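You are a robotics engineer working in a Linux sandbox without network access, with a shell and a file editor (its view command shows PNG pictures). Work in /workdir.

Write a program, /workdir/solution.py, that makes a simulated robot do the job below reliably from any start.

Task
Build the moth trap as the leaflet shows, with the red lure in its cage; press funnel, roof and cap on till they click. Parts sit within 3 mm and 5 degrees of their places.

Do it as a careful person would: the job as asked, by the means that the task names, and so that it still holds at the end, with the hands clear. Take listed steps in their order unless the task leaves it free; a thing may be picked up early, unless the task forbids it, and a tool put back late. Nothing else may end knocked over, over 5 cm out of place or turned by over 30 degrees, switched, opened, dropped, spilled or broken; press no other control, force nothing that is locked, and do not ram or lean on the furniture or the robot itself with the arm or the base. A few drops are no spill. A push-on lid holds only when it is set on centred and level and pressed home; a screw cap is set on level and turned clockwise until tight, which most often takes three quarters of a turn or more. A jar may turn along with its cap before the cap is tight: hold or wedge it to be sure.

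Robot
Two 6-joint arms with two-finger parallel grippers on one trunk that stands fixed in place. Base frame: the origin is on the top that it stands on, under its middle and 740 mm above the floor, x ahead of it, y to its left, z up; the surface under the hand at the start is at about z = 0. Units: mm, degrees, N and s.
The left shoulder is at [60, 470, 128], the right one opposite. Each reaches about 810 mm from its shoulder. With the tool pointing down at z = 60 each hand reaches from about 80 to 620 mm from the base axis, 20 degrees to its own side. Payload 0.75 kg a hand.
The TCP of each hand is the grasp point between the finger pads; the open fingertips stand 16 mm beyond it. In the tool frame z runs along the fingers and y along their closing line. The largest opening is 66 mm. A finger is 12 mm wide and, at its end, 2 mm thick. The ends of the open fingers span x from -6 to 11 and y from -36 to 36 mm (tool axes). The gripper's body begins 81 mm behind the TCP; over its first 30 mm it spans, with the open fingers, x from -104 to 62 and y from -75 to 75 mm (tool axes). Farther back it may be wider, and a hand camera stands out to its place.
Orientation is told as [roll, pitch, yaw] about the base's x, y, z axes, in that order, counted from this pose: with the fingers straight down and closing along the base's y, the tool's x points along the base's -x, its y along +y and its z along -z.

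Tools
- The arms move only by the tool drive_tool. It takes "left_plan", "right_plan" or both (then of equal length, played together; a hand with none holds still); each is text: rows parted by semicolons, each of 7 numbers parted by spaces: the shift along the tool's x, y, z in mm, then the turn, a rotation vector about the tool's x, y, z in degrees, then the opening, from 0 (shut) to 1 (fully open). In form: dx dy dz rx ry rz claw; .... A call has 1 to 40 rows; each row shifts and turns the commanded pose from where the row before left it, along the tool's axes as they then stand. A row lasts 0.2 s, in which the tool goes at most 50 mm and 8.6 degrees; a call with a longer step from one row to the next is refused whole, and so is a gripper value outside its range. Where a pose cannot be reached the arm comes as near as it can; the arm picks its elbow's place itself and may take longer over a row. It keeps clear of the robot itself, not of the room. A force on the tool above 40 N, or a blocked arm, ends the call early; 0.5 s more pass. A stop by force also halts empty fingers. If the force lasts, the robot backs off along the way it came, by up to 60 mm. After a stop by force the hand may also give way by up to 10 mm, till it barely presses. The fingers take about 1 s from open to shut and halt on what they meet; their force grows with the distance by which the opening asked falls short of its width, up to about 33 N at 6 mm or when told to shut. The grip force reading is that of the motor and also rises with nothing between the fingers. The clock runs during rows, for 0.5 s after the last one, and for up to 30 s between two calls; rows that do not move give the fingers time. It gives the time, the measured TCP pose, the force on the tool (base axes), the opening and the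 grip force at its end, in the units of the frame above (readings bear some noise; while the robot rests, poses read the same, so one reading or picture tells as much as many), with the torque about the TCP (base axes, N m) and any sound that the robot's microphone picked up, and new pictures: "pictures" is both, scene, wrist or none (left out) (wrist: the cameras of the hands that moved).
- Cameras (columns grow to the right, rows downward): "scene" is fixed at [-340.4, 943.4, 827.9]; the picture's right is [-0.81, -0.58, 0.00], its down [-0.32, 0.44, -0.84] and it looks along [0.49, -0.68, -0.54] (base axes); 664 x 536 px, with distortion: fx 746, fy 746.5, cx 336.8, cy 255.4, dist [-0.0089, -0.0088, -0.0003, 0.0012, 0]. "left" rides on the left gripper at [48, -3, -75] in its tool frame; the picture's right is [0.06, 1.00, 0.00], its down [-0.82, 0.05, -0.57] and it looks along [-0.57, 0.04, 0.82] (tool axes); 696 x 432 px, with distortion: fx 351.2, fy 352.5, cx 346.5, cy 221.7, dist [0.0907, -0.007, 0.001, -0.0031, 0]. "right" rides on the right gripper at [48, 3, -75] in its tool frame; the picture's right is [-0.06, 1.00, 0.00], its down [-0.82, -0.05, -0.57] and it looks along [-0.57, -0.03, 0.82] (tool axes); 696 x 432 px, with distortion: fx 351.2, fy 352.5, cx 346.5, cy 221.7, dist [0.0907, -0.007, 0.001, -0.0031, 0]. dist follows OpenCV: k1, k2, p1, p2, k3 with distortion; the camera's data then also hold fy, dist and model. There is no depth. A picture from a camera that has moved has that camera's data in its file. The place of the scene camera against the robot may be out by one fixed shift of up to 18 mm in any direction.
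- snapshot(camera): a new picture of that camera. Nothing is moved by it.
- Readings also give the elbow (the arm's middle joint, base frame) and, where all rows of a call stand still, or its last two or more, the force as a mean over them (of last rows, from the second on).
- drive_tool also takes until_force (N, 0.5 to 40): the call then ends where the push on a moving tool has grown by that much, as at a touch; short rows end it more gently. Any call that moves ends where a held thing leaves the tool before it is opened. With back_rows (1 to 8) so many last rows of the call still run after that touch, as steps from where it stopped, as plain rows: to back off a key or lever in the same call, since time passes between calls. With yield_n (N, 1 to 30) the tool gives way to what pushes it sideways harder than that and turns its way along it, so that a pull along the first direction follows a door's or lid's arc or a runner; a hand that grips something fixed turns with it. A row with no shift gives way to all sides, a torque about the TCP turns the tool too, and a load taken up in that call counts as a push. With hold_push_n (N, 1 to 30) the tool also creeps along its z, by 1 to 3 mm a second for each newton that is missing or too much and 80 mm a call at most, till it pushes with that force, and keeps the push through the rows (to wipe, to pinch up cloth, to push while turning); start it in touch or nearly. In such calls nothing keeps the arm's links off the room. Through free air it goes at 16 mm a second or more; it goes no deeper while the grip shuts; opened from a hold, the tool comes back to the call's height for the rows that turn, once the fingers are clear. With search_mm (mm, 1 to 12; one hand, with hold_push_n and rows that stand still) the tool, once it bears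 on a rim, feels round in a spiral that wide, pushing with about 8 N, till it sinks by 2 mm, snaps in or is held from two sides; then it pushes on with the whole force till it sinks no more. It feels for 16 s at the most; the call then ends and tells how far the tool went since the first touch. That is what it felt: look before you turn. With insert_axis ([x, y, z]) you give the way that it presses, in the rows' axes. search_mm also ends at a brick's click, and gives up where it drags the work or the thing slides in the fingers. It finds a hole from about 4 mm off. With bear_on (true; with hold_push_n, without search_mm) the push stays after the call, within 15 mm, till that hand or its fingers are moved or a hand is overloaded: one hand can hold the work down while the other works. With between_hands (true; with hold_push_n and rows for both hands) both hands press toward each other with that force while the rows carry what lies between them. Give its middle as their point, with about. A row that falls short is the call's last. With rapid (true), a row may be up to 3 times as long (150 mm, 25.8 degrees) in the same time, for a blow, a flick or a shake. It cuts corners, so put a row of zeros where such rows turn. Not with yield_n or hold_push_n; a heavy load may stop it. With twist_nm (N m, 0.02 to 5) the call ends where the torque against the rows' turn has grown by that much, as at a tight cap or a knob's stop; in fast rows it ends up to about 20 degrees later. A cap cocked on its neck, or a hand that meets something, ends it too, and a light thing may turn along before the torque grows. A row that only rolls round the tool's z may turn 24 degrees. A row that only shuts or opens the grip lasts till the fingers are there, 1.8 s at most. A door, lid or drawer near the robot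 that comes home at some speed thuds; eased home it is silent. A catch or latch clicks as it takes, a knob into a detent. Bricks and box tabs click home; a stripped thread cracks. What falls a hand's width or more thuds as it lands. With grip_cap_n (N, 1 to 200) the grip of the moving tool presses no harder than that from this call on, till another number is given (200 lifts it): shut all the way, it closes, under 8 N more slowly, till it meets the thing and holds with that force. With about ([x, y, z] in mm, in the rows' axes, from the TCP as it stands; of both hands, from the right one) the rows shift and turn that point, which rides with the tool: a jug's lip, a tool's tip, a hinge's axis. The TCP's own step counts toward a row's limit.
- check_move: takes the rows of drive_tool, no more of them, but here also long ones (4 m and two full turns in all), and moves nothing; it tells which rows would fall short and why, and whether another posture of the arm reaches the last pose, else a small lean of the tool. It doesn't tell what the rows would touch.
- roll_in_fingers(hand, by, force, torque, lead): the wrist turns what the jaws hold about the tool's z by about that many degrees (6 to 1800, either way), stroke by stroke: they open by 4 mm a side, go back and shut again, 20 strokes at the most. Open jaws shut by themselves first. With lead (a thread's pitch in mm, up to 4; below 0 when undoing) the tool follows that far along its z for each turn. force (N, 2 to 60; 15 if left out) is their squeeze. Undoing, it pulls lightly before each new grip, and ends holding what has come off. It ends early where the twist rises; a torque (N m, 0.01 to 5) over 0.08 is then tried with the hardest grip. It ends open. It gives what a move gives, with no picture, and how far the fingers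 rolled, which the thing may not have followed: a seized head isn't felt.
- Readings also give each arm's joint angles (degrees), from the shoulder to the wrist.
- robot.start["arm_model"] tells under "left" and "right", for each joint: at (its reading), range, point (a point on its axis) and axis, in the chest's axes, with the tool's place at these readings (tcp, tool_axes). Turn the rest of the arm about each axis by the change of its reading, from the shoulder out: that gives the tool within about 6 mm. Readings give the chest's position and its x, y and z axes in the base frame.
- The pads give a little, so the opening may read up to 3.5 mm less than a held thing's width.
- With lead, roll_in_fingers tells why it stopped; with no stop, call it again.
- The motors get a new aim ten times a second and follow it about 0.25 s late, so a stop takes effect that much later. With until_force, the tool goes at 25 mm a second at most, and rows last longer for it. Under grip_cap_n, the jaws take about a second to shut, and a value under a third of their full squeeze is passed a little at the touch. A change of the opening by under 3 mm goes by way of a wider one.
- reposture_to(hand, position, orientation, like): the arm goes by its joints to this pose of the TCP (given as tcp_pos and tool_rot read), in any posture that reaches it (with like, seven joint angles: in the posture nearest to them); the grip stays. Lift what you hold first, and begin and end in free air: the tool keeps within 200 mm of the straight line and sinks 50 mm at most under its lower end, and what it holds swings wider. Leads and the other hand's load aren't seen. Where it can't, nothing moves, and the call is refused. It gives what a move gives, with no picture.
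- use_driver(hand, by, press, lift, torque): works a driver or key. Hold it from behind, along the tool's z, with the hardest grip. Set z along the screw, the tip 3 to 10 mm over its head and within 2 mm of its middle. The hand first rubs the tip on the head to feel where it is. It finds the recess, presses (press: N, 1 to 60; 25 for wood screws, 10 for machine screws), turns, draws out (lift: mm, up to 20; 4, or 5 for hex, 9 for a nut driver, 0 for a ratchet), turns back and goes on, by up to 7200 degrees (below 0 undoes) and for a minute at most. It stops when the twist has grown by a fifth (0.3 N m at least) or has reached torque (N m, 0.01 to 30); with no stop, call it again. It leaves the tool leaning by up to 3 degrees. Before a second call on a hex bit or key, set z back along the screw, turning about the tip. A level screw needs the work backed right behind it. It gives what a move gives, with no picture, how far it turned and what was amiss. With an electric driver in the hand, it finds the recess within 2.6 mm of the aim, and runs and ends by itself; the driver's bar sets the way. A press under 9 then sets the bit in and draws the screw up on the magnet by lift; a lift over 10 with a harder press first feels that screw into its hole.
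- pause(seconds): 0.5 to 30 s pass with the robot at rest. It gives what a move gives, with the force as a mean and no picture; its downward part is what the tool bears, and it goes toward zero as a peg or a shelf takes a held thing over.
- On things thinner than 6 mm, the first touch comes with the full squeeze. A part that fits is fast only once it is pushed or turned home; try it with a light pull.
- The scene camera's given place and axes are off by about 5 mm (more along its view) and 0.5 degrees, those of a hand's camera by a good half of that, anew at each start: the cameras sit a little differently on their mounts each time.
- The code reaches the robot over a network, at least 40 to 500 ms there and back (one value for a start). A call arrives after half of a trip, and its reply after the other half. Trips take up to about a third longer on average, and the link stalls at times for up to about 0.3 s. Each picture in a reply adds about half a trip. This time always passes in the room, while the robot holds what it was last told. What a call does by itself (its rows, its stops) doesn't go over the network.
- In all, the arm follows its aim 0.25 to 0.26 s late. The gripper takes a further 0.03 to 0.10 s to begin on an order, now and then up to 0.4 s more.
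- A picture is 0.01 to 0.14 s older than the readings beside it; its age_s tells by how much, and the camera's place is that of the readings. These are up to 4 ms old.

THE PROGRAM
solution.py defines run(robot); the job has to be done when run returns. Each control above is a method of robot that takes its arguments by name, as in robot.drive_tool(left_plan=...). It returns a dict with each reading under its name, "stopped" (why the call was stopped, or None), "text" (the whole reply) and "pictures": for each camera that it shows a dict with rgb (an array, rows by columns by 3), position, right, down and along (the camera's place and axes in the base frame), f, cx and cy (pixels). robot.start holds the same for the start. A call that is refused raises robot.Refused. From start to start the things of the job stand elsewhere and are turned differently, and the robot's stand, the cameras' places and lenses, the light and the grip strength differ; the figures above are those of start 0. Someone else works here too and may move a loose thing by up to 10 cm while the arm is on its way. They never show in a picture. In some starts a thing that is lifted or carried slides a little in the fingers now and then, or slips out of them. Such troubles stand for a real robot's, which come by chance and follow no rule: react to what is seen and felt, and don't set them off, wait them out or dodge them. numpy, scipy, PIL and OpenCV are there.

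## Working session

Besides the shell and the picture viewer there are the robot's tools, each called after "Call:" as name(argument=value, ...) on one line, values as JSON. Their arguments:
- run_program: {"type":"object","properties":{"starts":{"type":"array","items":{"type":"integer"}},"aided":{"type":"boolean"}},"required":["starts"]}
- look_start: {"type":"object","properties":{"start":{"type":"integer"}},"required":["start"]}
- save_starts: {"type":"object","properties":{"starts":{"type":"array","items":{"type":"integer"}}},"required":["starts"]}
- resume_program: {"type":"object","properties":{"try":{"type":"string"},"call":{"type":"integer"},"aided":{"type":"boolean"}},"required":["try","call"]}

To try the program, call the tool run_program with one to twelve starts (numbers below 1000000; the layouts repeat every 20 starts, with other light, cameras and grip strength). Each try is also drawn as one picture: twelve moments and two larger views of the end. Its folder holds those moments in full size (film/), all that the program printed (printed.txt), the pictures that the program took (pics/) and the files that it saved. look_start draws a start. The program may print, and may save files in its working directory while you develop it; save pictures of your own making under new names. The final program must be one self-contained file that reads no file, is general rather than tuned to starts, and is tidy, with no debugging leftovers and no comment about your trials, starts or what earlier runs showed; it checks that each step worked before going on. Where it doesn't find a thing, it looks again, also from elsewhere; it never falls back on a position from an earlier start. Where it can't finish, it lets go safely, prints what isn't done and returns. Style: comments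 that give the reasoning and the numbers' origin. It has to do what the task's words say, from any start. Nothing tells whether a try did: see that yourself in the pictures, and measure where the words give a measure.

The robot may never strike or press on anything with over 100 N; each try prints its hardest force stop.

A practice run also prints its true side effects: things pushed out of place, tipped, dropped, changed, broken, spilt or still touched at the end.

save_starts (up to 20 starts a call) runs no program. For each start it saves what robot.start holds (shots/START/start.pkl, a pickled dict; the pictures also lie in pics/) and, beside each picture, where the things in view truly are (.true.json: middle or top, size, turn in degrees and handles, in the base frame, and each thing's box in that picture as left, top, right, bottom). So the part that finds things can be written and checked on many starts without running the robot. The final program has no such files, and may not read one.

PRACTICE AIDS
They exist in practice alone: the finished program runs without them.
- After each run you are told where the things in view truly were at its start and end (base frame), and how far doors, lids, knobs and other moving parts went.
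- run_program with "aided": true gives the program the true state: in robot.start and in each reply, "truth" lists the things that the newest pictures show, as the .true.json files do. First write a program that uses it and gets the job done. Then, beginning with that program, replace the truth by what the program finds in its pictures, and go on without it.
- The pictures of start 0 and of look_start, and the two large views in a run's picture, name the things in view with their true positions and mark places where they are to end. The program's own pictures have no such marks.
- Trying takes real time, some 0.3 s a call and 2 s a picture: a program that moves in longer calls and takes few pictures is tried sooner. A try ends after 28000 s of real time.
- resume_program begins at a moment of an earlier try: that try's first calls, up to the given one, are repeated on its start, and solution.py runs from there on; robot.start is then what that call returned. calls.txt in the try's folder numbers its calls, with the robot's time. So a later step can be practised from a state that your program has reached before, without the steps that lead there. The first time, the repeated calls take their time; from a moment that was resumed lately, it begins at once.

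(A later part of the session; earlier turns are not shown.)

```bash
cd /workdir; ls runs/003_start0 runs/003_start0/*/; grep -v -E '^(left_|right_|chest)' runs/003_start0/printed.txt | cut -c1-900 | head -75; head -5 runs/003_start0/calls.txt
```

```text
runs/003_start0:
calls.txt
film
film.png
pics
printed.txt
solution.py
x.txt

runs/003_start0/film/:
00_0s.png
01_5s.png
02_11s.png
03_11s.png
04_17s.png
05_22s.png
06_28s.png
07_34s.png
08_40s.png
09_40s.png
10_45s.png
11_48s.png

runs/003_start0/pics/:
000_left.json
000_left.png
000_right.json
000_right.png
000_scene.json
000_scene.png
065_left.json
065_left.png
067_left.json
067_left.png
/workdir/runs/003_start0 True 3.13.15 (main, Aug  5 2026, 12:25:43) [GCC 15.3.0] 2
['Refused', 'start']
[{'name': 'trap pot', 'centre': [210.0, 71.0, 53.0], 'size': [130.0, 130.0, 105.0], 'yaw': -122.0, 'tilt': 0, 'foot_top_z': [0.0, 105.0]}, {'name': 'lure cage', 'centre': [157.0, 288.0, 27.0], 'size': [31.0, 31.0, 53.0], 'yaw': 98.0, 'tilt': 0, 'foot_top_z': [0.0, 53.0]}, {'name': 'moth lure', 'centre': [345.0, 164.0, 11.0], 'size': [13.0, 13.0, 22.0], 'yaw': 8.0, 'tilt': 0, 'foot_top_z': [0.0, 22.0]}, {'name': 'trap funnel', 'centre': [290.0, 325.0, 44.0], 'size': [130.0, 130.0, 87.0], 'yaw': 136.0, 'tilt': 0, 'foot_top_z': [0.0, 87.0]}, {'name': 'trap roof', 'centre': [273.0, -186.0, 20.0], 'size': [156.0, 156.0, 40.0], 'yaw': 178.0, 'tilt': 0, 'foot_top_z': [0.0, 40.0]}, {'name': 'trap cap', 'centre': [348.0, 66.0, 13.0], 'size': [42.0, 42.0, 26.0], 'yaw': -53.0, 'tilt': 0, 'foot_top_z': [0.0, 27.0]}, {'name': 'trap leaflet', 'centre': [559.0, 237.0, 133.0], 'size': [420.0, 193.0, 265
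{'stopped': None, 'time_s': 1.0, 'left_tcp_pos': [300.4, 187.0, 280.4], 'left_tool_rot': [0.6, 0.5, -0.1], 'left_ft_force': [-1.0, 0.2, -0.7], 'left_mean force': [-0.38, 0.42, -0.54], 'left_moment': [-0.01, -0.04, -0.01], 'left_finger_gap': 65.9, 'left_finger_force': 0.0, 'left_joint angles': [49.7, 3.8, 0.0, 75.3, 0.0, 101.7, 49.5], 'left_elbow': [111.1, 406.9, 422.9], 'right_tcp_pos': [268.6, -105.5, 281.5], 'right_tool_rot': [-0.8, 0.4, 0.3], 'right_ft_force': [0.5, 0.7, 0.0], 'right_mean force': [0.35, 0.58, 0.3], 'right_moment': [-0.02, 0.05, -0.02], 'right_finger_gap': 66.1, 'right_finger_force': 0.0, 'right_joint angles': [60.2, 14.6, 0.0, 60.3, 0.0, 106.0, 59.9], 'right_elbow': [126.0, -355.1, 401.9], "left joints allow a turn about the tool's z of": [220.0, -120.0], 'chest position': [-0.0, 0.0, 128.0], 'chest axes': [[1.0, 0.0, 0.0], [0.0, 1.0, 0.0], [0.0, 0.0, 1.0]]}
TEXT time_s: 1.0
left joints allow a turn about the tool's z of: [220.0, -120.0]
0 0 0 0 0 0 1 1.9 [300.4, 187.0, 280.4] [0.6, 0.5, -0.1] [-0.2, 1.1, -0.3] [49.7, 3.8, 0.0, 75.3, 0.0, 101.7, 49.5]
0 0 20 0 0 0 1 2.7 [301.3, 185.8, 260.0] [1.0, 0.8, -0.1] [1.8, -2.8, 1.5] [49.6, 3.8, 0.0, 79.3, 0.0, 98.2, 49.5]
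0 0 0 0 0 0 1 3.5 [301.4, 185.8, 259.6] [0.9, 0.8, -0.1] [1.8, -2.8, 2.7] [49.6, 3.8, 0.0, 79.3, 0.0, 98.1, 49.5]
0 0 -20 0 0 0 1 4.4 [300.2, 187.6, 278.3] [0.8, 0.7, -0.1] [-0.7, 1.5, -1.2] [49.6, 3.8, 0.0, 75.7, 0.0, 101.5, 49.5]
0 0 0 0 0 0 1 5.3 [300.3, 187.7, 279.0] [0.8, 0.7, -0.1] [-1.2, 0.8, -0.9] [49.6, 3.8, 0.0, 75.6, 0.0, 101.6, 49.5]
1 0 0 0 0 0 1 6.1 [300.3, 187.7, 279.1] [0.8, 0.6, -0.1] [-1.4, 0.9, -2.6] [49.6, 3.8, 0.0, 75.6, 0.0, 101.6, 49.5]
1 0 0 0 0 0 1 6.9 [300.2, 187.6, 279.2] [0.8, 0.6, 0.1] [0.9, -0.9, 1.2] [49.6, 3.8, 0.0, 75.6, 0.0, 101.6, 49.7]
1 0 0 0 0 0 1 7.7 [300.1, 187.6, 279.2] [0.8, 0.6, 0.0] [0.9, -1.1, 1.5] [49.7, 3.8, 0.0, 75.6, 0.0, 101.6, 49.7]
1 0 0 0 0 0 1 8.5 [299.0, 186.8, 279.0] [0.8, 0.7, 0.0] [2.1, -2.5, 1.4] [49.9, 3.8, 0.0, 75.7, 0.0, 101.6, 49.8]
1 0 0 0 0 0 1 9.3 [297.8, 186.3, 278.6] [0.8, 0.7, 0.0] [1.6, -2.9, 2.0] [50.0, 3.8, 0.0, 75.7, 0.0, 101.6, 50.0]
1 0 0 0 0 0 1 10.2 [297.2, 185.7, 278.3] [0.8, 0.7, 0.0] [1.9, -1.7, 0.1] [50.1, 3.7, 0.0, 75.8, 0.0, 101.6, 50.1]
1 0 0 0 0 0 1 11.0 [296.7, 185.8, 277.8] [0.9, 0.8, 0.0] [2.5, -2.5, 1.5] [50.2, 3.7, 0.0, 75.9, 0.0, 101.6, 50.1]
1 0 0 0 0 0 1 11.8 [295.0, 185.6, 276.7] [1.1, 0.9, 0.0] [2.7, -3.3, 2.6] [50.4, 3.7, 0.0, 76.1, 0.0, 101.6, 50.3]
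-1 0 0 0 0 0 1 12.6 [294.9, 185.6, 276.7] [1.1, 0.9, 0.0] [2.1, -2.5, 1.3] [50.4, 3.7, 0.0, 76.2, 0.0, 101.6, 50.3]
-1 0 0 0 0 0 1 13.4 [294.9, 185.6, 276.7] [1.1, 0.9, 0.0] [1.9, -2.1, 1.4] [50.4, 3.7, 0.0, 76.2, 0.0, 101.6, 50.3]
-1 0 0 0 0 0 1 14.2 [294.8, 185.6, 276.8] [1.1, 0.9, -0.1] [1.7, -1.3, 0.2] [50.4, 3.7, 0.0, 76.2, 0.0, 101.6, 50.3]
-1 0 0 0 0 0 1 15.0 [295.5, 186.1, 276.9] [1.1, 0.9, -0.1] [0.2, 0.1, -0.7] [50.3, 3.7, 0.0, 76.1, 0.0, 101.6, 50.1]
-1 0 0 0 0 0 1 15.9 [296.5, 186.6, 277.3] [1.0, 0.9, -0.1] [0.2, 0.1, -1.1] [50.2, 3.7, 0.0, 76.1, 0.0, 101.6, 50.0]
-1 0 0 0 0 0 1 16.7 [297.5, 186.7, 278.4] [0.9, 0.7, -0.1] [-1.4, 1.2, -2.0] [50.0, 3.7, 0.0, 75.9, 0.0, 101.6, 49.9]
-1 0 0 0 0 0 1 17.5 [298.0, 186.9, 278.6] [0.8, 0.7, -0.1] [-1.2, 2.0, -1.1] [49.9, 3.7, 0.0, 75.8, 0.0, 101.6, 49.8]
-1 0 0 0 0 0 1 18.3 [298.8, 187.4, 278.9] [0.8, 0.7, -0.1] [-1.1, 1.9, -1.9] [49.8, 3.7, 0.0, 75.7, 0.0, 101.6, 49.7]
0 1 0 0 0 0 1 19.1 [299.5, 187.9, 279.1] [0.8, 0.6, -0.1] [-0.3, 0.4, -1.1] [49.6, 3.7, 0.0, 75.7, 0.0, 101.6, 49.5]
0 1 0 0 0 0 1 19.9 [299.6, 187.9, 279.2] [0.7, 0.6, -0.1] [-0.3, -1.9, 1.2] [49.6, 3.7, 0.0, 75.7, 0.0, 101.6, 49.5]
0 1 0 0 0 0 1 20.8 [300.4, 188.6, 279.1] [0.7, 0.6, -0.1] [0.5, -2.3, 1.1] [49.4, 3.7, 0.0, 75.7, 0.0, 101.6, 49.3]
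0 1 0 0 0 0 1 21.6 [300.4, 188.7, 279.0] [0.7, 0.7, -0.1] [1.5, -1.5, 1.2] [49.4, 3.7, 0.0, 75.7, 0.0, 101.6, 49.3]
0 1 0 0 0 0 1 22.4 [301.3, 190.1, 278.1] [0.9, 0.8, -0.1] [2.0, -2.8, 1.9] [49.2, 3.7, 0.0, 75.9, 0.0, 101.6, 49.1]
0 1 0 0 0 0 1 23.2 [301.1, 190.5, 277.3] [1.0, 0.8, -0.1] [2.5, -3.0, 2.1] [49.2, 3.6, 0.0, 76.1, 0.0, 101.6, 49.1]
0 1 0 0 0 0 1 24.0 [301.4, 191.9, 277.1] [1.0, 0.9, -0.1] [1.8, -3.5, 1.3] [49.0, 3.5, 0.0, 76.3, 0.0, 101.6, 48.9]
0 1 0 0 0 0 1 24.8 [300.6, 193.1, 276.8] [1.1, 1.0, -0.1] [2.4, -2.6, 2.5] [49.0, 3.3, 0.0, 76.6, 0.0, 101.6, 48.8]
0 -1 0 0 0 0 1 25.6 [300.6, 193.1, 276.8] [1.1, 1.0, -0.1] [0.4, -2.1, 0.2] [49.0, 3.3, 0.0, 76.6, 0.0, 101.5, 48.8]
0 -1 0 0 0 0 1 26.4 [300.6, 193.2, 276.8] [1.1, 1.0, -0.1] [1.3, -1.1, 0.0] [49.0, 3.3, 0.0, 76.7, 0.0, 101.5, 48.8]
0 -1 0 0 0 0 1 27.3 [300.6, 193.2, 276.9] [1.1, 0.9, -0.1] [-0.5, -0.8, -1.8] [49.0, 3.3, 0.0, 76.6, 0.1, 101.5, 48.8]
0 -1 0 0 0 0 1 28.1 [300.7, 193.0, 277.2] [1.0, 0.9, -0.1] [-1.0, 0.5, -1.6] [49.0, 3.3, 0.0, 76.6, 0.1, 101.5, 48.9]
0 -1 0 0 0 0 1 28.9 [300.8, 191.8, 279.1] [0.8, 0.7, 0.0] [-1.5, 1.1, -2.5] [49.1, 3.3, 0.0, 76.2, 0.1, 101.5, 49.1]
0 -1 0 0 0 0 1 29.7 [300.8, 190.8, 280.6] [0.6, 0.5, 0.0] [-0.9, 3.3, -2.7] [49.2, 3.3, 0.0, 76.0, 0.1, 101.6, 49.2]
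0 -1 0 0 0 0 1 30.5 [300.5, 189.6, 280.9] [0.5, 0.4, 0.0] [-2.0, 1.3, -2.7] [49.3, 3.4, 0.0, 75.7, 0.1, 101.6, 49.3]
0 -1 0 0 0 0 1 31.3 [300.8, 188.8, 281.3] [0.5, 0.5, 0.0] [-1.0, 3.0, -1.6] [49.4, 3.6, 0.0, 75.5, 0.1, 101.7, 49.4]
0 0 1 0 0 0 1 32.2 [300.8, 188.7, 281.3] [0.5, 0.5, 0.0] [-1.3, 1.7, -1.6] [49.4, 3.6, 0.0, 75.4, 0.1, 101.7, 49.5]
0 0 1 0 0 0 1 33.0 [301.1, 188.3, 281.3] [0.4, 0.4, 0.0] [0.6, -0.2, 0.6] [49.4, 3.6, 0.0, 75.4, 0.1, 101.6, 49.5]
0 0 1 0 0 0 1 33.8 [301.2, 188.3, 281.2] [0.4, 0.4, 0.0] [0.3, -0.2, 1.3] [49.4, 3.6, 0.0, 75.5, 0.1, 101.5, 49.5]
0 0 1 0 0 0 1 34.6 [301.2, 188.2, 279.6] [0.4, 0.4, 0.0] [0.6, -0.4, 0.9] [49.4, 3.6, 0.0, 75.7, 0.1, 101.3, 49.4]
0 0 1 0 0 0 1 35.4 [301.4, 187.7, 278.0] [0.4, 0.4, 0.0] [0.9, -2.0, 1.8] [49.5, 3.6, 0.0, 76.1, 0.1, 100.9, 49.5]
0 0 1 0 0 0 1 36.2 [301.1, 188.1, 275.9] [0.6, 0.5, 0.0] [1.3, -1.3, 1.7] [49.5, 3.6, 0.0, 76.4, 0.1, 100.8, 49.4]
0 0 1 0 0 0 1 37.0 [301.3, 187.8, 274.6] [0.5, 0.5, 0.0] [1.0, -0.8, 1.7] [49.5, 3.6, 0.0, 76.7, 0.1, 100.5, 49.5]
0 0 1 0 0 0 1 37.8 [301.4, 187.8, 274.3] [0.5, 0.5, 0.0] [1.3, -0.3, 1.9] [49.5, 3.6, 0.0, 76.8, 0.1, 100.4, 49.5]
0 0 -1 0 0 0 1 38.7 [301.3, 187.8, 274.2] [0.6, 0.5, 0.0] [0.4, -1.2, 2.2] [49.5, 3.6, 0.0, 76.8, 0.1, 100.4, 49.5]
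0 0 -1 0 0 0 1 39.5 [301.3, 187.8, 274.1] [0.6, 0.5, 0.0] [-0.2, 1.0, -0.9] [49.5, 3.6, 0.0, 76.8, 0.1, 100.4, 49.5]
0 0 -1 0 0 0 1 40.3 [301.1, 188.1, 274.2] [0.6, 0.6, 0.0] [-1.1, 1.7, -1.5] [49.5, 3.6, 0.0, 76.8, 0.1, 100.5, 49.5]
0 0 -1 0 0 0 1 41.1 [300.7, 188.4, 274.3] [0.8, 0.7, 0.0] [-1.7, 2.3, -2.1] [49.5, 3.6, 0.0, 76.7, 0.1, 100.7, 49.5]
0 0 -1 0 0 0 1 42.0 [300.7, 188.1, 276.5] [0.6, 0.6, 0.0] [-1.5, 1.8, -2.2] [49.5, 3.6, 0.0, 76.3, 0.1, 101.0, 49.5]
0 0 -1 0 0 0 1 42.8 [300.5, 188.5, 277.2] [0.7, 0.6, 0.0] [-2.0, 2.0, -2.6] [49.5, 3.6, 0.0, 76.2, 0.1, 101.2, 49.5]
0 0 -1 0 0 0 1 43.6 [300.7, 188.2, 279.0] [0.6, 0.5, 0.0] [-2.7, 1.4, -2.2] [49.5, 3.6, 0.0, 75.8, 0.1, 101.4, 49.5]
0 0 -1 0 0 0 1 44.4 [300.6, 188.4, 279.1] [0.6, 0.6, 0.0] [-1.3, 1.8, -2.4] [49.5, 3.6, 0.0, 75.8, 0.1, 101.5, 49.5]
{'stopped': None, 'text': 'left hand would fall short: row 1 (row 1: joint 5 at its end (1 is at the shoulder); short by 253.0 mm and 0.0 degrees; no clear posture reaches the last pose from here)', 'left hand would fall short': 'row 1 (row 1: joint 5 at its end (1 is at the shoulder); short by 253.0 mm and 0.0 degrees; no clear posture reaches the last pose from here)', 'truth': [{'name': 'trap pot', 'centre': [210.0, 71.0, 53.0], 'size': [130.0, 130.0, 105.0], 'yaw': -122.0, 'tilt': 0, 'foot_top_z': [0.0, 105.0]}, {'name': 'lure cage', 'centre': [157.0, 288.0, 27.0], 'size': [31.0, 31.0, 53.0], 'yaw': 98.0, 'tilt': 0, 'foot_top_z': [0.0, 53.0]}, {'name': 'moth lure', 'centre': [345.0, 164.0, 11.0], 'size': [13.0, 13.0, 22.0], 'yaw': 8.0, 'tilt': 0, 'foot_top_z': [0.0, 22.0]}, {'name': 'trap funnel', 'centre': [290.0, 325.0, 44.0], 'size': [130.0, 130.0, 87.0], 'yaw': 136.0, 'tilt': 0, 
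{'stopped': None, 'text': 'every row is in reach', 'every row is in reach': '', 'truth': [{'name': 'trap pot', 'centre': [210.0, 71.0, 53.0], 'size': [130.0, 130.0, 105.0], 'yaw': -122.0, 'tilt': 0, 'foot_top_z': [0.0, 105.0]}, {'name': 'lure cage', 'centre': [157.0, 288.0, 27.0], 'size': [31.0, 31.0, 53.0], 'yaw': 98.0, 'tilt': 0, 'foot_top_z': [0.0, 53.0]}, {'name': 'moth lure', 'centre': [345.0, 164.0, 11.0], 'size': [13.0, 13.0, 22.0], 'yaw': 8.0, 'tilt': 0, 'foot_top_z': [0.0, 22.0]}, {'name': 'trap funnel', 'centre': [290.0, 325.0, 44.0], 'size': [130.0, 130.0, 87.0], 'yaw': 136.0, 'tilt': 0, 'foot_top_z': [0.0, 87.0]}, {'name': 'trap roof', 'centre': [273.0, -186.0, 20.0], 'size': [156.0, 156.0, 40.0], 'yaw': 178.0, 'tilt': 0, 'foot_top_z': [0.0, 40.0]}, {'name': 'trap cap', 'centre': [348.0, 66.0, 13.0], 'size': [42.0, 42.0, 26.0], 'yaw': -53.0, 'tilt': 0, 'foot_top_z': [0.0, 27.
{'stopped': None, 'taken': ''}
TEXT taken
[{'name': 'trap pot', 'centre': [210.0, 71.0, 53.0], 'size': [130.0, 130.0, 105.0], 'yaw': -122.0, 'tilt': 0, 'foot_top_z': [0.0, 105.0]}, {'name': 'lure cage', 'centre': [157.0, 288.0, 27.0], 'size': [31.0, 31.0, 53.0], 'yaw': 98.0, 'tilt': 0, 'foot_top_z': [0.0, 53.0]}, {'name': 'moth lure', 'centre': [345.0, 164.0, 11.0], 'size': [13.0, 13.0, 22.0], 'yaw': 8.0, 'tilt': 0, 'foot_top_z': [0.0, 22.0]}, {'name': 'trap funnel', 'centre': [290.0, 325.0, 44.0], 'size': [130.0, 130.0, 87.0], 'yaw': 136.0, 'tilt': 0, 'foot_top_z': [0.0, 87.0]}, {'name': 'trap roof', 'centre': [273.0, -186.0, 20.0], 'size': [156.0, 156.0, 40.0], 'yaw': 178.0, 'tilt': 0, 'foot_top_z': [0.0, 40.0]}, {'name': 'trap cap', 'centre': [348.0, 66.0, 13.0], 'size': [42.0, 42.0, 26.0], 'yaw': -53.0, 'tilt': 0, 'foot_top_z': [0.0, 27.0]}, {'name': 'trap leaflet', 'centre': [559.0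, 237.0, 133.0], 'size': [420.0, 193.0, 265
{'stopped': None, 'time_s': 46.5, 'left_tcp_pos': [300.6, 188.3, 279.4], 'left_tool_rot': [0.6, 0.5, 0.0], 'left_ft_force': [-1.3, 0.4, -1.7], 'left_mean force': [-1.22, 1.36, -1.59], 'left_moment': [-0.1, -0.08, -0.03], 'left_finger_gap': 65.9, 'left_finger_force': 0.1, 'left_joint angles': [49.5, 3.6, 0.0, 75.7, 0.1, 101.5, 49.5], 'left_elbow': [110.3, 411.2, 425.5], 'right_tcp_pos': [268.3, -105.3, 281.2], 'right_tool_rot': [-0.8, 0.5, 0.3], 'right_ft_force': [0.6, -1.3, -0.1], 'right_mean force': [0.11, 0.28, 0.11], 'right_moment': [0.01, 0.01, 0.0], 'right_finger_gap': 66.1, 'right_finger_force': 0.1, 'right_joint angles': [60.2, 14.6, 0.0, 60.4, 0.1, 106.0, 59.9], 'right_elbow': [126.0, -355.1, 401.9], 'chest position': [-0.0, 0.0, 128.0], 'chest axes': [[1.0, 0.0, 0.0], [0.0, 1.0, 0.0], [0.0, 0.0, 1.0]]}
TEXT time_s: 46.5
{'stopped': None, 'time_s': 48.1, 'left_tcp_pos': [300.3, 188.2, 280.3], 'left_tool_rot': [0.6, 0.5, 0.0], 'left_ft_force': [-1.7, 2.3, -2.5], 'left_mean force': [-1.38, 1.99, -2.2], 'left_moment': [-0.04, -0.05, 0.01], 'left_finger_gap': 0.2, 'left_finger_force': 26.0, 'left_joint angles': [49.5, 3.6, 0.0, 75.5, 0.1, 101.6, 49.5], 'left_elbow': [110.3, 411.2, 425.5], 'right_tcp_pos': [268.3, -105.3, 281.2], 'right_tool_rot': [-0.8, 0.5, 0.3], 'right_ft_force': [-0.5, 0.0, -1.1], 'right_mean force': [0.07, 0.22, 0.05], 'right_moment': [-0.03, 0.03, -0.01], 'right_finger_gap': 66.1, 'right_finger_force': 0.0, 'right_joint angles': [60.2, 14.6, 0.0, 60.4, 0.1, 106.0, 59.9], 'right_elbow': [126.0, -355.1, 401.9], "left joints allow a turn about the tool's z of": [220.0, -120.0], 'chest position': [-0.0, 0.0, 128.0], 'chest axes': [[1.0, 0.0, 0.0], [0.0, 1.0, 0.0], [0.0, 0.0, 1.0]]}
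TEXT time_s: 48.1
left joints allow a turn about the tool's z of: [220.0, -120.0]
{'position': array([253.1, 185.4, 355.7]), 'right': array([-0.06  ,  0.9981,  0.0101]), 'down': array([0.8214, 0.0436, 0.5687]), 'along': array([ 0.5672,  0.0423, -0.8225]), 'f': 351.2, 'cx': 346.5, 'cy': 221.7, 'fy': 352.5, 'dist': array([ 0.0907, -0.007 ,  0.001 , -0.0031,  0.    ]), 'model': 'radial', 'age_s': 0.126}
1 1.0 s drive_tool
2 1.9 s drive_tool
3 2.7 s drive_tool
4 3.5 s drive_tool
5 4.4 s drive_tool
```

```bash
cd /workdir; cat > dev/lib0.py <<'E'
import numpy as np, pickle, cv2
from scipy.spatial.transform import Rotation as Rot
R0=np.diag([-1.,1,-1])
def rv(v): return Rot.from_rotvec(v,degrees=True).as_matrix()
def tov(R): return Rot.from_matrix(R).as_rotvec(degrees=True)
def pose(p,R):
    T=np.eye(4);T[:3,:3]=R;T[:3,3]=p;return T
def inv(T): return pose(-T[:3,:3].T@T[:3,3],T[:3,:3].T)
def rpy(a): return Rot.from_euler('xyz',a,degrees=True).as_matrix()@R0
def tool(p,yaw,lean=0,roll=0):
    # lean>0: fingers point outward along heading yaw
    return pose(p,rv([0,0,yaw])@rv([0,-lean,0])@R0@rv([0,0,roll]))
SH={'left':np.array([60,470,128.]),'right':np.array([60,-470,128.])}
def heading(side,p): return np.degrees(np.arctan2(p[1]-SH[side][1],p[0]-SH[side][0]))
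def campose(pic): return pose(pic['position'],Rot.from_matrix(np.c_[pic['right'],pic['down'],pic['along']]).as_matrix())
class Arm:
    def __init__(s,robot,side,st):
        s.r=robot;s.side=side;s.st=st;s.claw=1.0;s.cmd=s.T.copy()
        s.mount=inv(s.T)@campose(robot.start['pictures'][side])
    @property
    def T(s): return pose(s.st[s.side+'_tcp_pos'],rpy(s.st[s.side+'_tool_rot']))
    @property
    def q(s): return np.array(s.st[s.side+'_joint angles'])
    @property
    def F(s): return np.array(s.st[s.side+'_ft_force'])
    @property
    def gap(s): return s.st[s.side+'_finger_gap']
    def rows(s,T,step=30,turn=7):
        A=s.cmd; d=T[:3,3]-A[:3,3]; w=tov(A[:3,:3].T@T[:3,:3])
        n=int(max(1,np.ceil(np.linalg.norm(d)/step),np.ceil(np.linalg.norm(w)/turn)))
        out=[];R=A[:3,:3]
        for i in range(n):
            out.append([*(R.T@d/n),*(w/n),s.claw]);R=R@rv(w/n)
        s.cmd=T.copy()
        return out
    def play(s,rows,**k):
        for i in range(0,len(rows),40):
            r=s.r.drive_tool(**{s.side+'_plan':'; '.join(' '.join(f'{v:.3f}' for v in x) for x in rows[i:i+40])},**k)
            s.st.update(r)
            if r['stopped']:
                print('STOP',r['stopped']); s.cmd=s.T.copy(); break
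        return r
    def go(s,*Ts,step=30,hold=1,**k):
        rows=[]
        for T in Ts: rows+=s.rows(T,step)
        return s.play(rows+[[0]*6+[s.claw]]*hold,**k)
    def grip(s,c,**k):
        s.claw=c; return s.play([[0]*6+[c]]*2,**k)
    def look_pose(s,target,dist,yaw,elev,px=0.):
        # camera at dist from target, looking along heading yaw, elev below horizontal; target px degrees above the picture's middle
        T=tool([0,0,0],yaw,90-elev-35+px); C=T@s.mount
        d=rv([0,0,yaw])@np.array([np.cos(np.radians(elev)),0,-np.sin(np.radians(elev))])
        T[:3,3]=np.array(target)-dist*d-C[:3,3]
        return T
LOG=[]
def shot(arm,tag='',cam=None):
    r=arm.r.snapshot(camera=cam or arm.side)
    p=r['pictures'][cam or arm.side]
    LOG.append(dict(tag=tag,side=arm.side,cam=cam or arm.side,pic=p,T=arm.T,q=arm.q,cmd=arm.cmd.copy(),F=arm.F,gap=arm.gap,truth=r.get('truth'),t=arm.st['time_s']))
    return p
def save(robot): pickle.dump(dict(log=LOG,start=robot.start),open('log.pkl','wb'))
def truth(r): return {t['name'].split()[-1]:t for t in r['truth']}
def fk(side,q):
    sg=-1 if side=='left' else 1
    q=np.array(q,float)
    R=rv([0,0,sg*q[0]]);p=SH[side].copy()
    R=R@rv([0,q[1],0]);p=p+R@[60,0,300]
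    R=R@rv([0,q[3],0]);p=p+R@[0,0,300]
    R=R@rv([0,0,-sg*-q[4]])@rv([0,q[5],0])@rv([0,0,sg*q[6]])
    return pose(p+R@[0,0,200],R)
E
python3 -c "
import sys;sys.path.insert(0,'dev')
from lib0 import *
np.set_printoptions(precision=3,suppress=True)
for s in (0,10):
  d=pickle.load(open(f'shots/{s}/start.pkl','rb'))
  for side in SH:
    T=pose(d[side+'_tcp_pos'],rpy(d[side+'_tool_rot']));F=fk(side,d['arm_model'][side]['at'])
    D=inv(T)@F;print(D[:3,3],tov(D[:3,:3]))
    M=inv(T)@campose(d['pictures'][side]);print('  mount',M[:3,3],tov(M[:3,:3]))
for s in range(20):
  d=pickle.load(open(f'shots/{s}/start.pkl','rb'))
  o=[]
  for side in SH:
    T=pose(d[side+'_tcp_pos'],rpy(d[side+'_tool_rot']))
    M=inv(T)@campose(d['pictures'][side]);o+=[M[:3,3].round(1),tov(M[:3,:3]).round(1)]
  print(s,*o,d['pictures']['left']['cx'],d['arm_model']['left']['point'][0])
"

```

```text
[-0.299 -0.355  0.39 ] [-0.033  0.052  0.029]
  mount [ 48.052  -1.996 -75.109] [-28.139 -26.46   83.586]
[-0.062  0.122  0.352] [-0.01   0.091 -0.046]
  mount [ 47.201   3.894 -75.234] [-26.874 -28.509  90.177]
[-0.462  0.01   0.143] [-0.038  0.042  0.073]
  mount [ 46.89   -2.2   -75.213] [-28.055 -26.401  83.735]
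[-0.354 -0.035  0.267] [-0.03   0.06  -0.087]
  mount [ 46.428   2.51  -74.943] [-26.842 -28.454  90.255]
0 [ 48.1  -2.  -75.1] [-28.1 -26.5  83.6] [ 47.2   3.9 -75.2] [-26.9 -28.5  90.2] 346.5 [60.0, 470.0, -48.0]
1 [ 46.5  -3.6 -75.4] [-28.1 -26.3  83.6] [ 47.6   1.3 -75.1] [-26.8 -28.5  90.2] 346.5 [60.0, 470.0, -48.0]
2 [ 47.2  -2.  -75. ] [-28.1 -26.3  83.6] [ 46.6   3.4 -75.3] [-26.9 -28.5  90.1] 346.5 [60.0, 470.0, -48.0]
3 [ 46.6  -2.6 -75.3] [-28.  -26.4  83.6] [ 46.8   2.2 -75.1] [-26.8 -28.6  90.2] 346.5 [60.0, 470.0, -48.0]
4 [ 48.2  -1.8 -74.9] [-28.1 -26.4  83.7] [ 47.    4.3 -75.2] [-26.9 -28.5  90.3] 346.5 [60.0, 470.0, -48.0]
5 [ 47.4  -3.8 -75.4] [-28.1 -26.4  83.6] [ 48.6   1.8 -74.8] [-26.9 -28.5  90.2] 346.5 [60.0, 470.0, -48.0]
6 [ 47.5  -3.6 -75.2] [-28.1 -26.5  83.6] [ 48.6   2.3 -75. ] [-26.9 -28.7  90.2] 346.5 [60.0, 470.0, -48.0]
7 [ 47.   -2.1 -75.5] [-28.1 -26.4  83.6] [ 46.2   2.7 -75. ] [-26.9 -28.5  90.3] 346.5 [60.0, 470.0, -48.0]
8 [ 48.2  -3.  -75.3] [-28.2 -26.5  83.5] [ 48.3   4.1 -74.9] [-26.9 -28.6  90.1] 346.5 [60.0, 470.0, -48.0]
9 [ 48.   -2.2 -75.3] [-28.1 -26.4  83.5] [ 47.    3.6 -75.1] [-27.  -28.6  90.1] 346.5 [60.0, 470.0, -48.0]
10 [ 46.9  -2.2 -75.2] [-28.1 -26.4  83.7] [ 46.4   2.5 -74.9] [-26.8 -28.5  90.3] 346.5 [60.0, 470.0, -48.0]
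11 [ 47.7  -3.3 -74.8] [-28.  -26.4  83.6] [ 48.8   3.4 -75. ] [-26.9 -28.5  90.2] 346.5 [60.0, 470.0, -48.0]
12 [ 48.5  -2.2 -75. ] [-28.1 -26.5  83.7] [ 48.    4.6 -75. ] [-26.9 -28.5  90.3] 346.5 [60.0, 470.0, -48.0]
13 [ 48.2  -3.7 -75.3] [-28.  -26.4  83.6] [ 48.6   2.9 -75.2] [-26.9 -28.5  90.2] 346.5 [60.0, 470.0, -48.0]
14 [ 48.4  -3.2 -75.2] [-28.2 -26.5  83.7] [ 48.9   3.2 -75.2] [-27.  -28.6  90.2] 346.5 [60.0, 470.0, -48.0]
15 [ 48.3  -2.1 -74.6] [-28.2 -26.4  83.6] [ 46.7   3.6 -75.1] [-26.9 -28.4  90.2] 346.5 [60.0, 470.0, -48.0]
16 [ 47.9  -2.5 -75.1] [-28.1 -26.4  83.6] [ 47.7   4.  -75.1] [-26.9 -28.5  90.2] 346.5 [60.0, 470.0, -48.0]
17 [ 47.9  -3.3 -75.1] [-28.1 -26.5  83.6] [ 48.7   2.4 -75.2] [-26.9 -28.6  90.1] 346.5 [60.0, 470.0, -48.0]
18 [ 47.6  -2.1 -75.3] [-28.1 -26.5  83.6] [ 47.    3.8 -75.1] [-26.9 -28.6  90.2] 346.5 [60.0, 470.0, -48.0]
19 [ 47.2  -2.1 -75. ] [-28.1 -26.5  83.6] [ 46.6   2.7 -75.1] [-26.9 -28.4  90.2] 346.5 [60.0, 470.0, -48.0]
```

```bash
cd /workdir; cat > solution.py <<'E'
import sys; sys.path.insert(0,'/workdir/dev')
from lib0 import *
def run(robot):
    st=dict(robot.start); A={s:Arm(robot,s,st) for s in SH}; tr=truth(robot.start)
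    L,R=A['left'],A['right']
    R.go(tool([300,-330,260],30))
    def tour(a,name,views):
        c=np.array(tr[name]['centre'],float)
        h=heading(a.side,c)
        for dist,dy,el in views:
            T=a.look_pose(c,dist,h+dy,el,14)
            up=T.copy(); up[2,3]=max(T[2,3],170)
            up0=a.cmd.copy(); up0[2,3]=max(up0[2,3],170)
            r=a.go(up0,up,T,hold=2)
            print(name,dist,dy,el,(a.T[:3,3]-T[:3,3]).round(1),a.q)
            shot(a,name)
    tour(L,'pot',[(280,0,75),(240,0,85),(260,30,55),(260,40,35)])
    tour(L,'cap',[(170,0,70),(150,-20,50)])
    tour(L,'funnel',[(260,0,75),(220,0,88),(230,30,65),(230,-30,65)])
    L.go(tool([300,380,260],-20))
    tour(R,'roof',[(260,0,75),(170,0,85),(180,0,45),(200,0,25)])
    tour(R,'cage',[(170,0,80),(150,0,50),(160,0,28)])
    tour(R,'lure',[(150,0,60),(150,0,35)])
    save(robot)
E
```

```text
(no output)
```

Call:
run_program(starts=[4], aided=true)

```text
start 4: the program ran to its end; ended at 63 s after 40 calls; force stops 0; side effects: none; picture: runs/004_start4/film.png
truly, at the start (base frame, mm): trap pot middle [159.0, 134.0, 53.0], turned 8.0 degrees; lure cage middle [221.0, -49.0, 27.0], turned -54.0 degrees; moth lure middle [376.0, 37.0, 11.0], turned -32.0 degrees; trap funnel middle [237.0, 340.0, 44.0], turned 120.0 degrees; trap roof middle [310.0, -203.0, 20.0], turned 144.0 degrees; trap cap middle [309.0, 172.0, 13.0], turned -166.0 degrees; trap leaflet middle [551.0, 349.0, 133.0], turned -88.0 degrees
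truly, at the end (base frame, mm): trap pot middle [159.0, 134.0, 53.0], turned 8.0 degrees; lure cage middle [221.0, -49.0, 27.0], turned -54.0 degrees; moth lure middle [376.0, 37.0, 11.0], turned -32.0 degrees; trap funnel middle [237.0, 340.0, 44.0], turned 120.0 degrees; trap roof middle [310.0, -203.0, 20.0], turned 144.0 degrees; trap cap middle [309.0, 172.0, 13.0], turned -166.0 degrees; trap leaflet middle [551.0, 349.0, 133.0], turned -88.0 degrees
pot 280 0 75 [ 0.8 -1.1 -2.8] [73.5 -3.6  0.  92.  -0.5 97.7  0. ]
pot 240 0 85 [-0.1  1.5 -0.4] [ 73.4   9.6   0.   83.4  -0.3 103.   -0.2]
pot 260 30 55 [-0.4  0.4 -0.4] [ 89.4 -21.6   0.  117.5 -10.6  74.6  47.4]
pot 260 40 35 [ 0.5 -0.1  2. ] [117.4 -22.7   0.  131.1 -36.6  71.3  95.8]
cap 170 0 70 [-0.1 -1.8  6.7] [ 5.00e+01  8.10e+00  0.00e+00  1.04e+02  1.00e-01  6.81e+01 -5.00e-01]
cap 150 -20 50 [ 1.  -1.   4.9] [ 43.7  -1.2   0.  124.2  13.4  40.2 -35.7]
funnel 260 0 75 [ 2.1 -1.8  1.3] [ 35.5 -27.6   0.  118.7   0.3  94.3  -1.2]
funnel 220 0 88 [-0.2  0.8  0.2] [ 35.6 -10.6   0.  113.5   0.2  95.6  -1.1]
funnel 230 30 65 [ 1. -1.  0.] [ 44.9 -35.9   0.  130.7  -2.   81.7  38.6]
funnel 230 -30 65 [-1.5  1.3 -2.7] [ 25.6 -36.    0.  131.4   3.   81.4 -41.3]
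roof 260 0 75 [-2.9 -3.1  1.3] [46.1 -0.7  0.  97.8  0.2 88.8 -0.7]
roof 170 0 85 [0.3 1.3 5.4] [46.3 16.8  0.  91.7  0.1 86.5 -0.4]
roof 180 0 45 [0.8 1.6 3.9] [ 45.7 -16.9   0.  136.8   1.3  35.3  -2.1]
roof 200 0 25 [0.7 2.  3.5] [ 45.2 -30.6   0.  159.5  11.7   6.6 -12.8]
cage 170 0 80 [ 0.9 -1.4  6.3] [68.7 27.6  0.  72.4 -0.7 90.2 -0.2]
cage 150 0 50 [1.  2.1 4.1] [ 6.850e+01  6.500e+00  0.000e+00  1.115e+02 -1.000e-01  4.220e+01
 -5.000e-01]
cage 160 0 28 [0.4 0.5 5.8] [ 68.4  -4.    0.  136.1   1.1   5.9  -1.9]
lure 150 0 60 [-1.8  1.7 -2.1] [57.8 44.5  0.  51.4  0.3 75.5 -0.5]
lure 150 0 35 [0.5 1.9 5.6] [57.6 25.1  0.  93.4  0.7 27.2 -1.2]
```

```bash
cd /workdir; cat > dev/mont.py <<'E'
import sys,pickle,cv2,numpy as np
def mont(ims,cols=3,out='dev/v/a.png',sc=1.0):
    ims=[cv2.resize(i,None,fx=sc,fy=sc,interpolation=cv2.INTER_AREA if sc<1 else cv2.INTER_CUBIC) for i in ims]
    h=max(i.shape[0] for i in ims);w=max(i.shape[1] for i in ims)
    ims=[cv2.copyMakeBorder(i,0,h-i.shape[0],0,w-i.shape[1],0) for i in ims]
    while len(ims)%cols: ims.append(ims[0]*0)
    cv2.imwrite(out,np.vstack([np.hstack(ims[i:i+cols]) for i in range(0,len(ims),cols)]))
if __name__=='__main__':
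    L=pickle.load(open(sys.argv[1]+'/log.pkl','rb'))['log']
    idx=eval(sys.argv[2]) if len(sys.argv)>2 else range(len(L))
    ims=[]
    for i in idx:
        im=L[i]['pic']['rgb'][:,:,::-1].copy()
        if L[i]['cam']!='scene': im=im[::-1,::-1].copy()
        cv2.putText(im,f"{i} {L[i]['tag']}",(5,25),0,0.8,(0,0,255),2);ims.append(im)
    mont(ims,int(sys.argv[3]) if len(sys.argv)>3 else 3,sc=float(sys.argv[4]) if len(sys.argv)>4 else 1)
E
python3 dev/mont.py runs/004_start4 "range(19)" 4 0.7
```

```text
(no output)
```

View /workdir/dev/v/a.png

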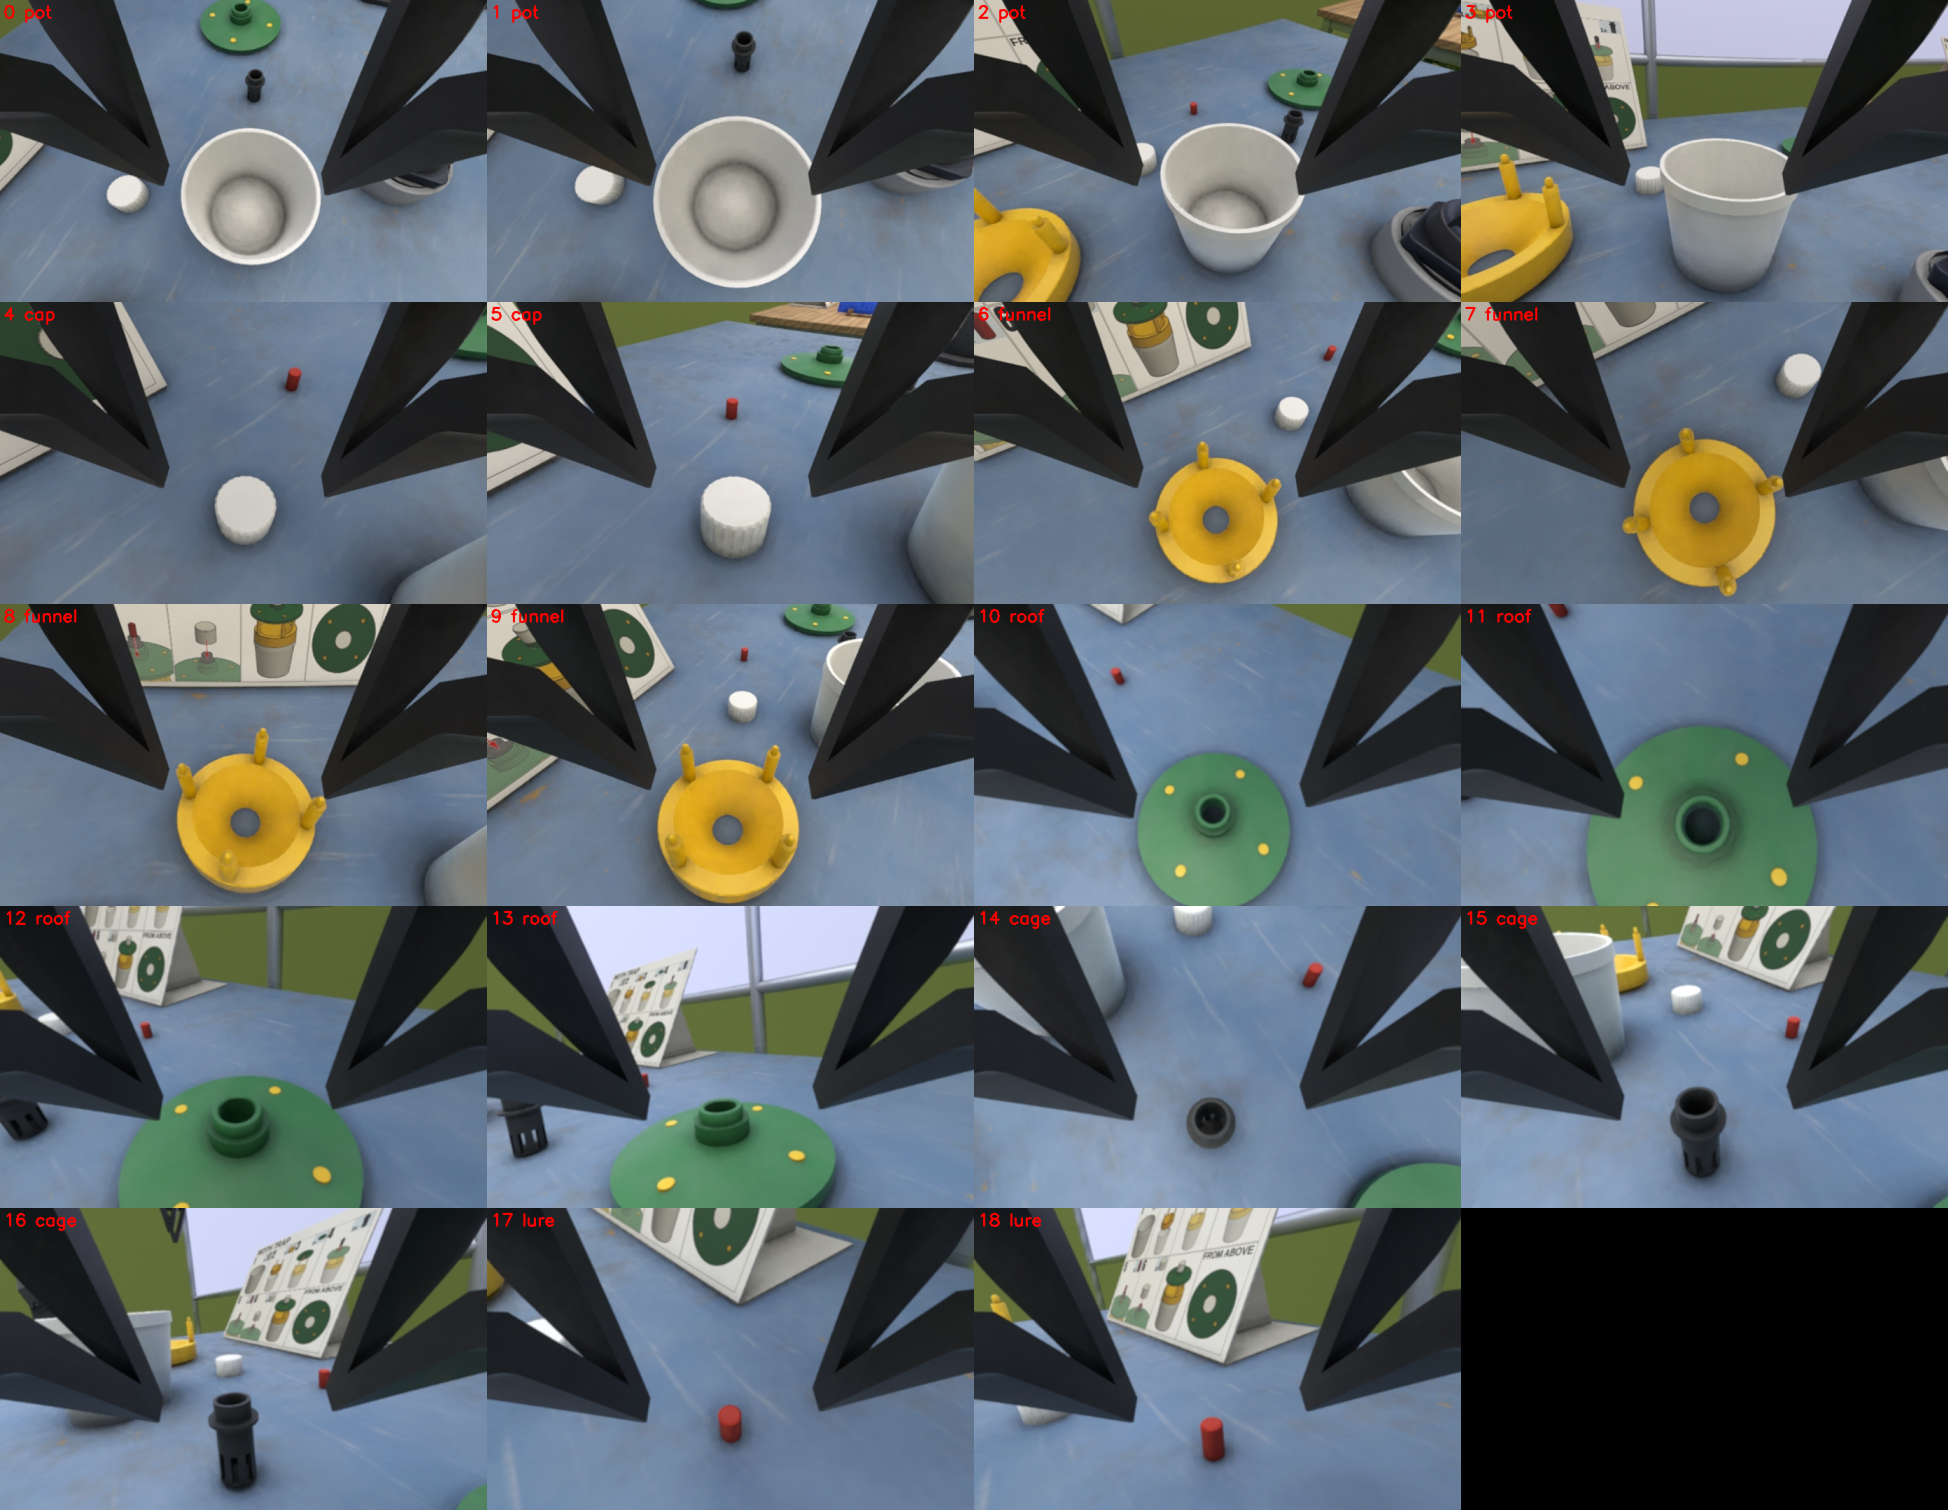

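```bash
cd /workdir; cat > dev/crop.py <<'E'
import sys,pickle,cv2,numpy as np
sys.path.insert(0,'dev')
from mont import mont
L=pickle.load(open(sys.argv[1]+'/log.pkl','rb'))['log']
ims=[]
for i,x,y,w,h,s,g in eval(sys.argv[2]):
    im=L[i]['pic']['rgb'][:,:,::-1]
    if L[i]['cam']!='scene': im=im[::-1,::-1]
    c=cv2.resize(im[y:y+h,x:x+w],None,fx=s,fy=s,interpolation=cv2.INTER_CUBIC)
    ims.append((255*(c/255.)**g).astype(np.uint8))
mont(ims,int(sys.argv[3]))
E
python3 dev/crop.py runs/004_start4 "[(3,0,190,160,140,4,1),(13,260,250,160,140,4,.8),(16,255,255,160,150,4,.5),(15,265,250,160,140,4,.5),(5,275,240,160,140,4,1.5),(12,260,250,160,140,4,.8)]" 3
```

```text
(no output)
```

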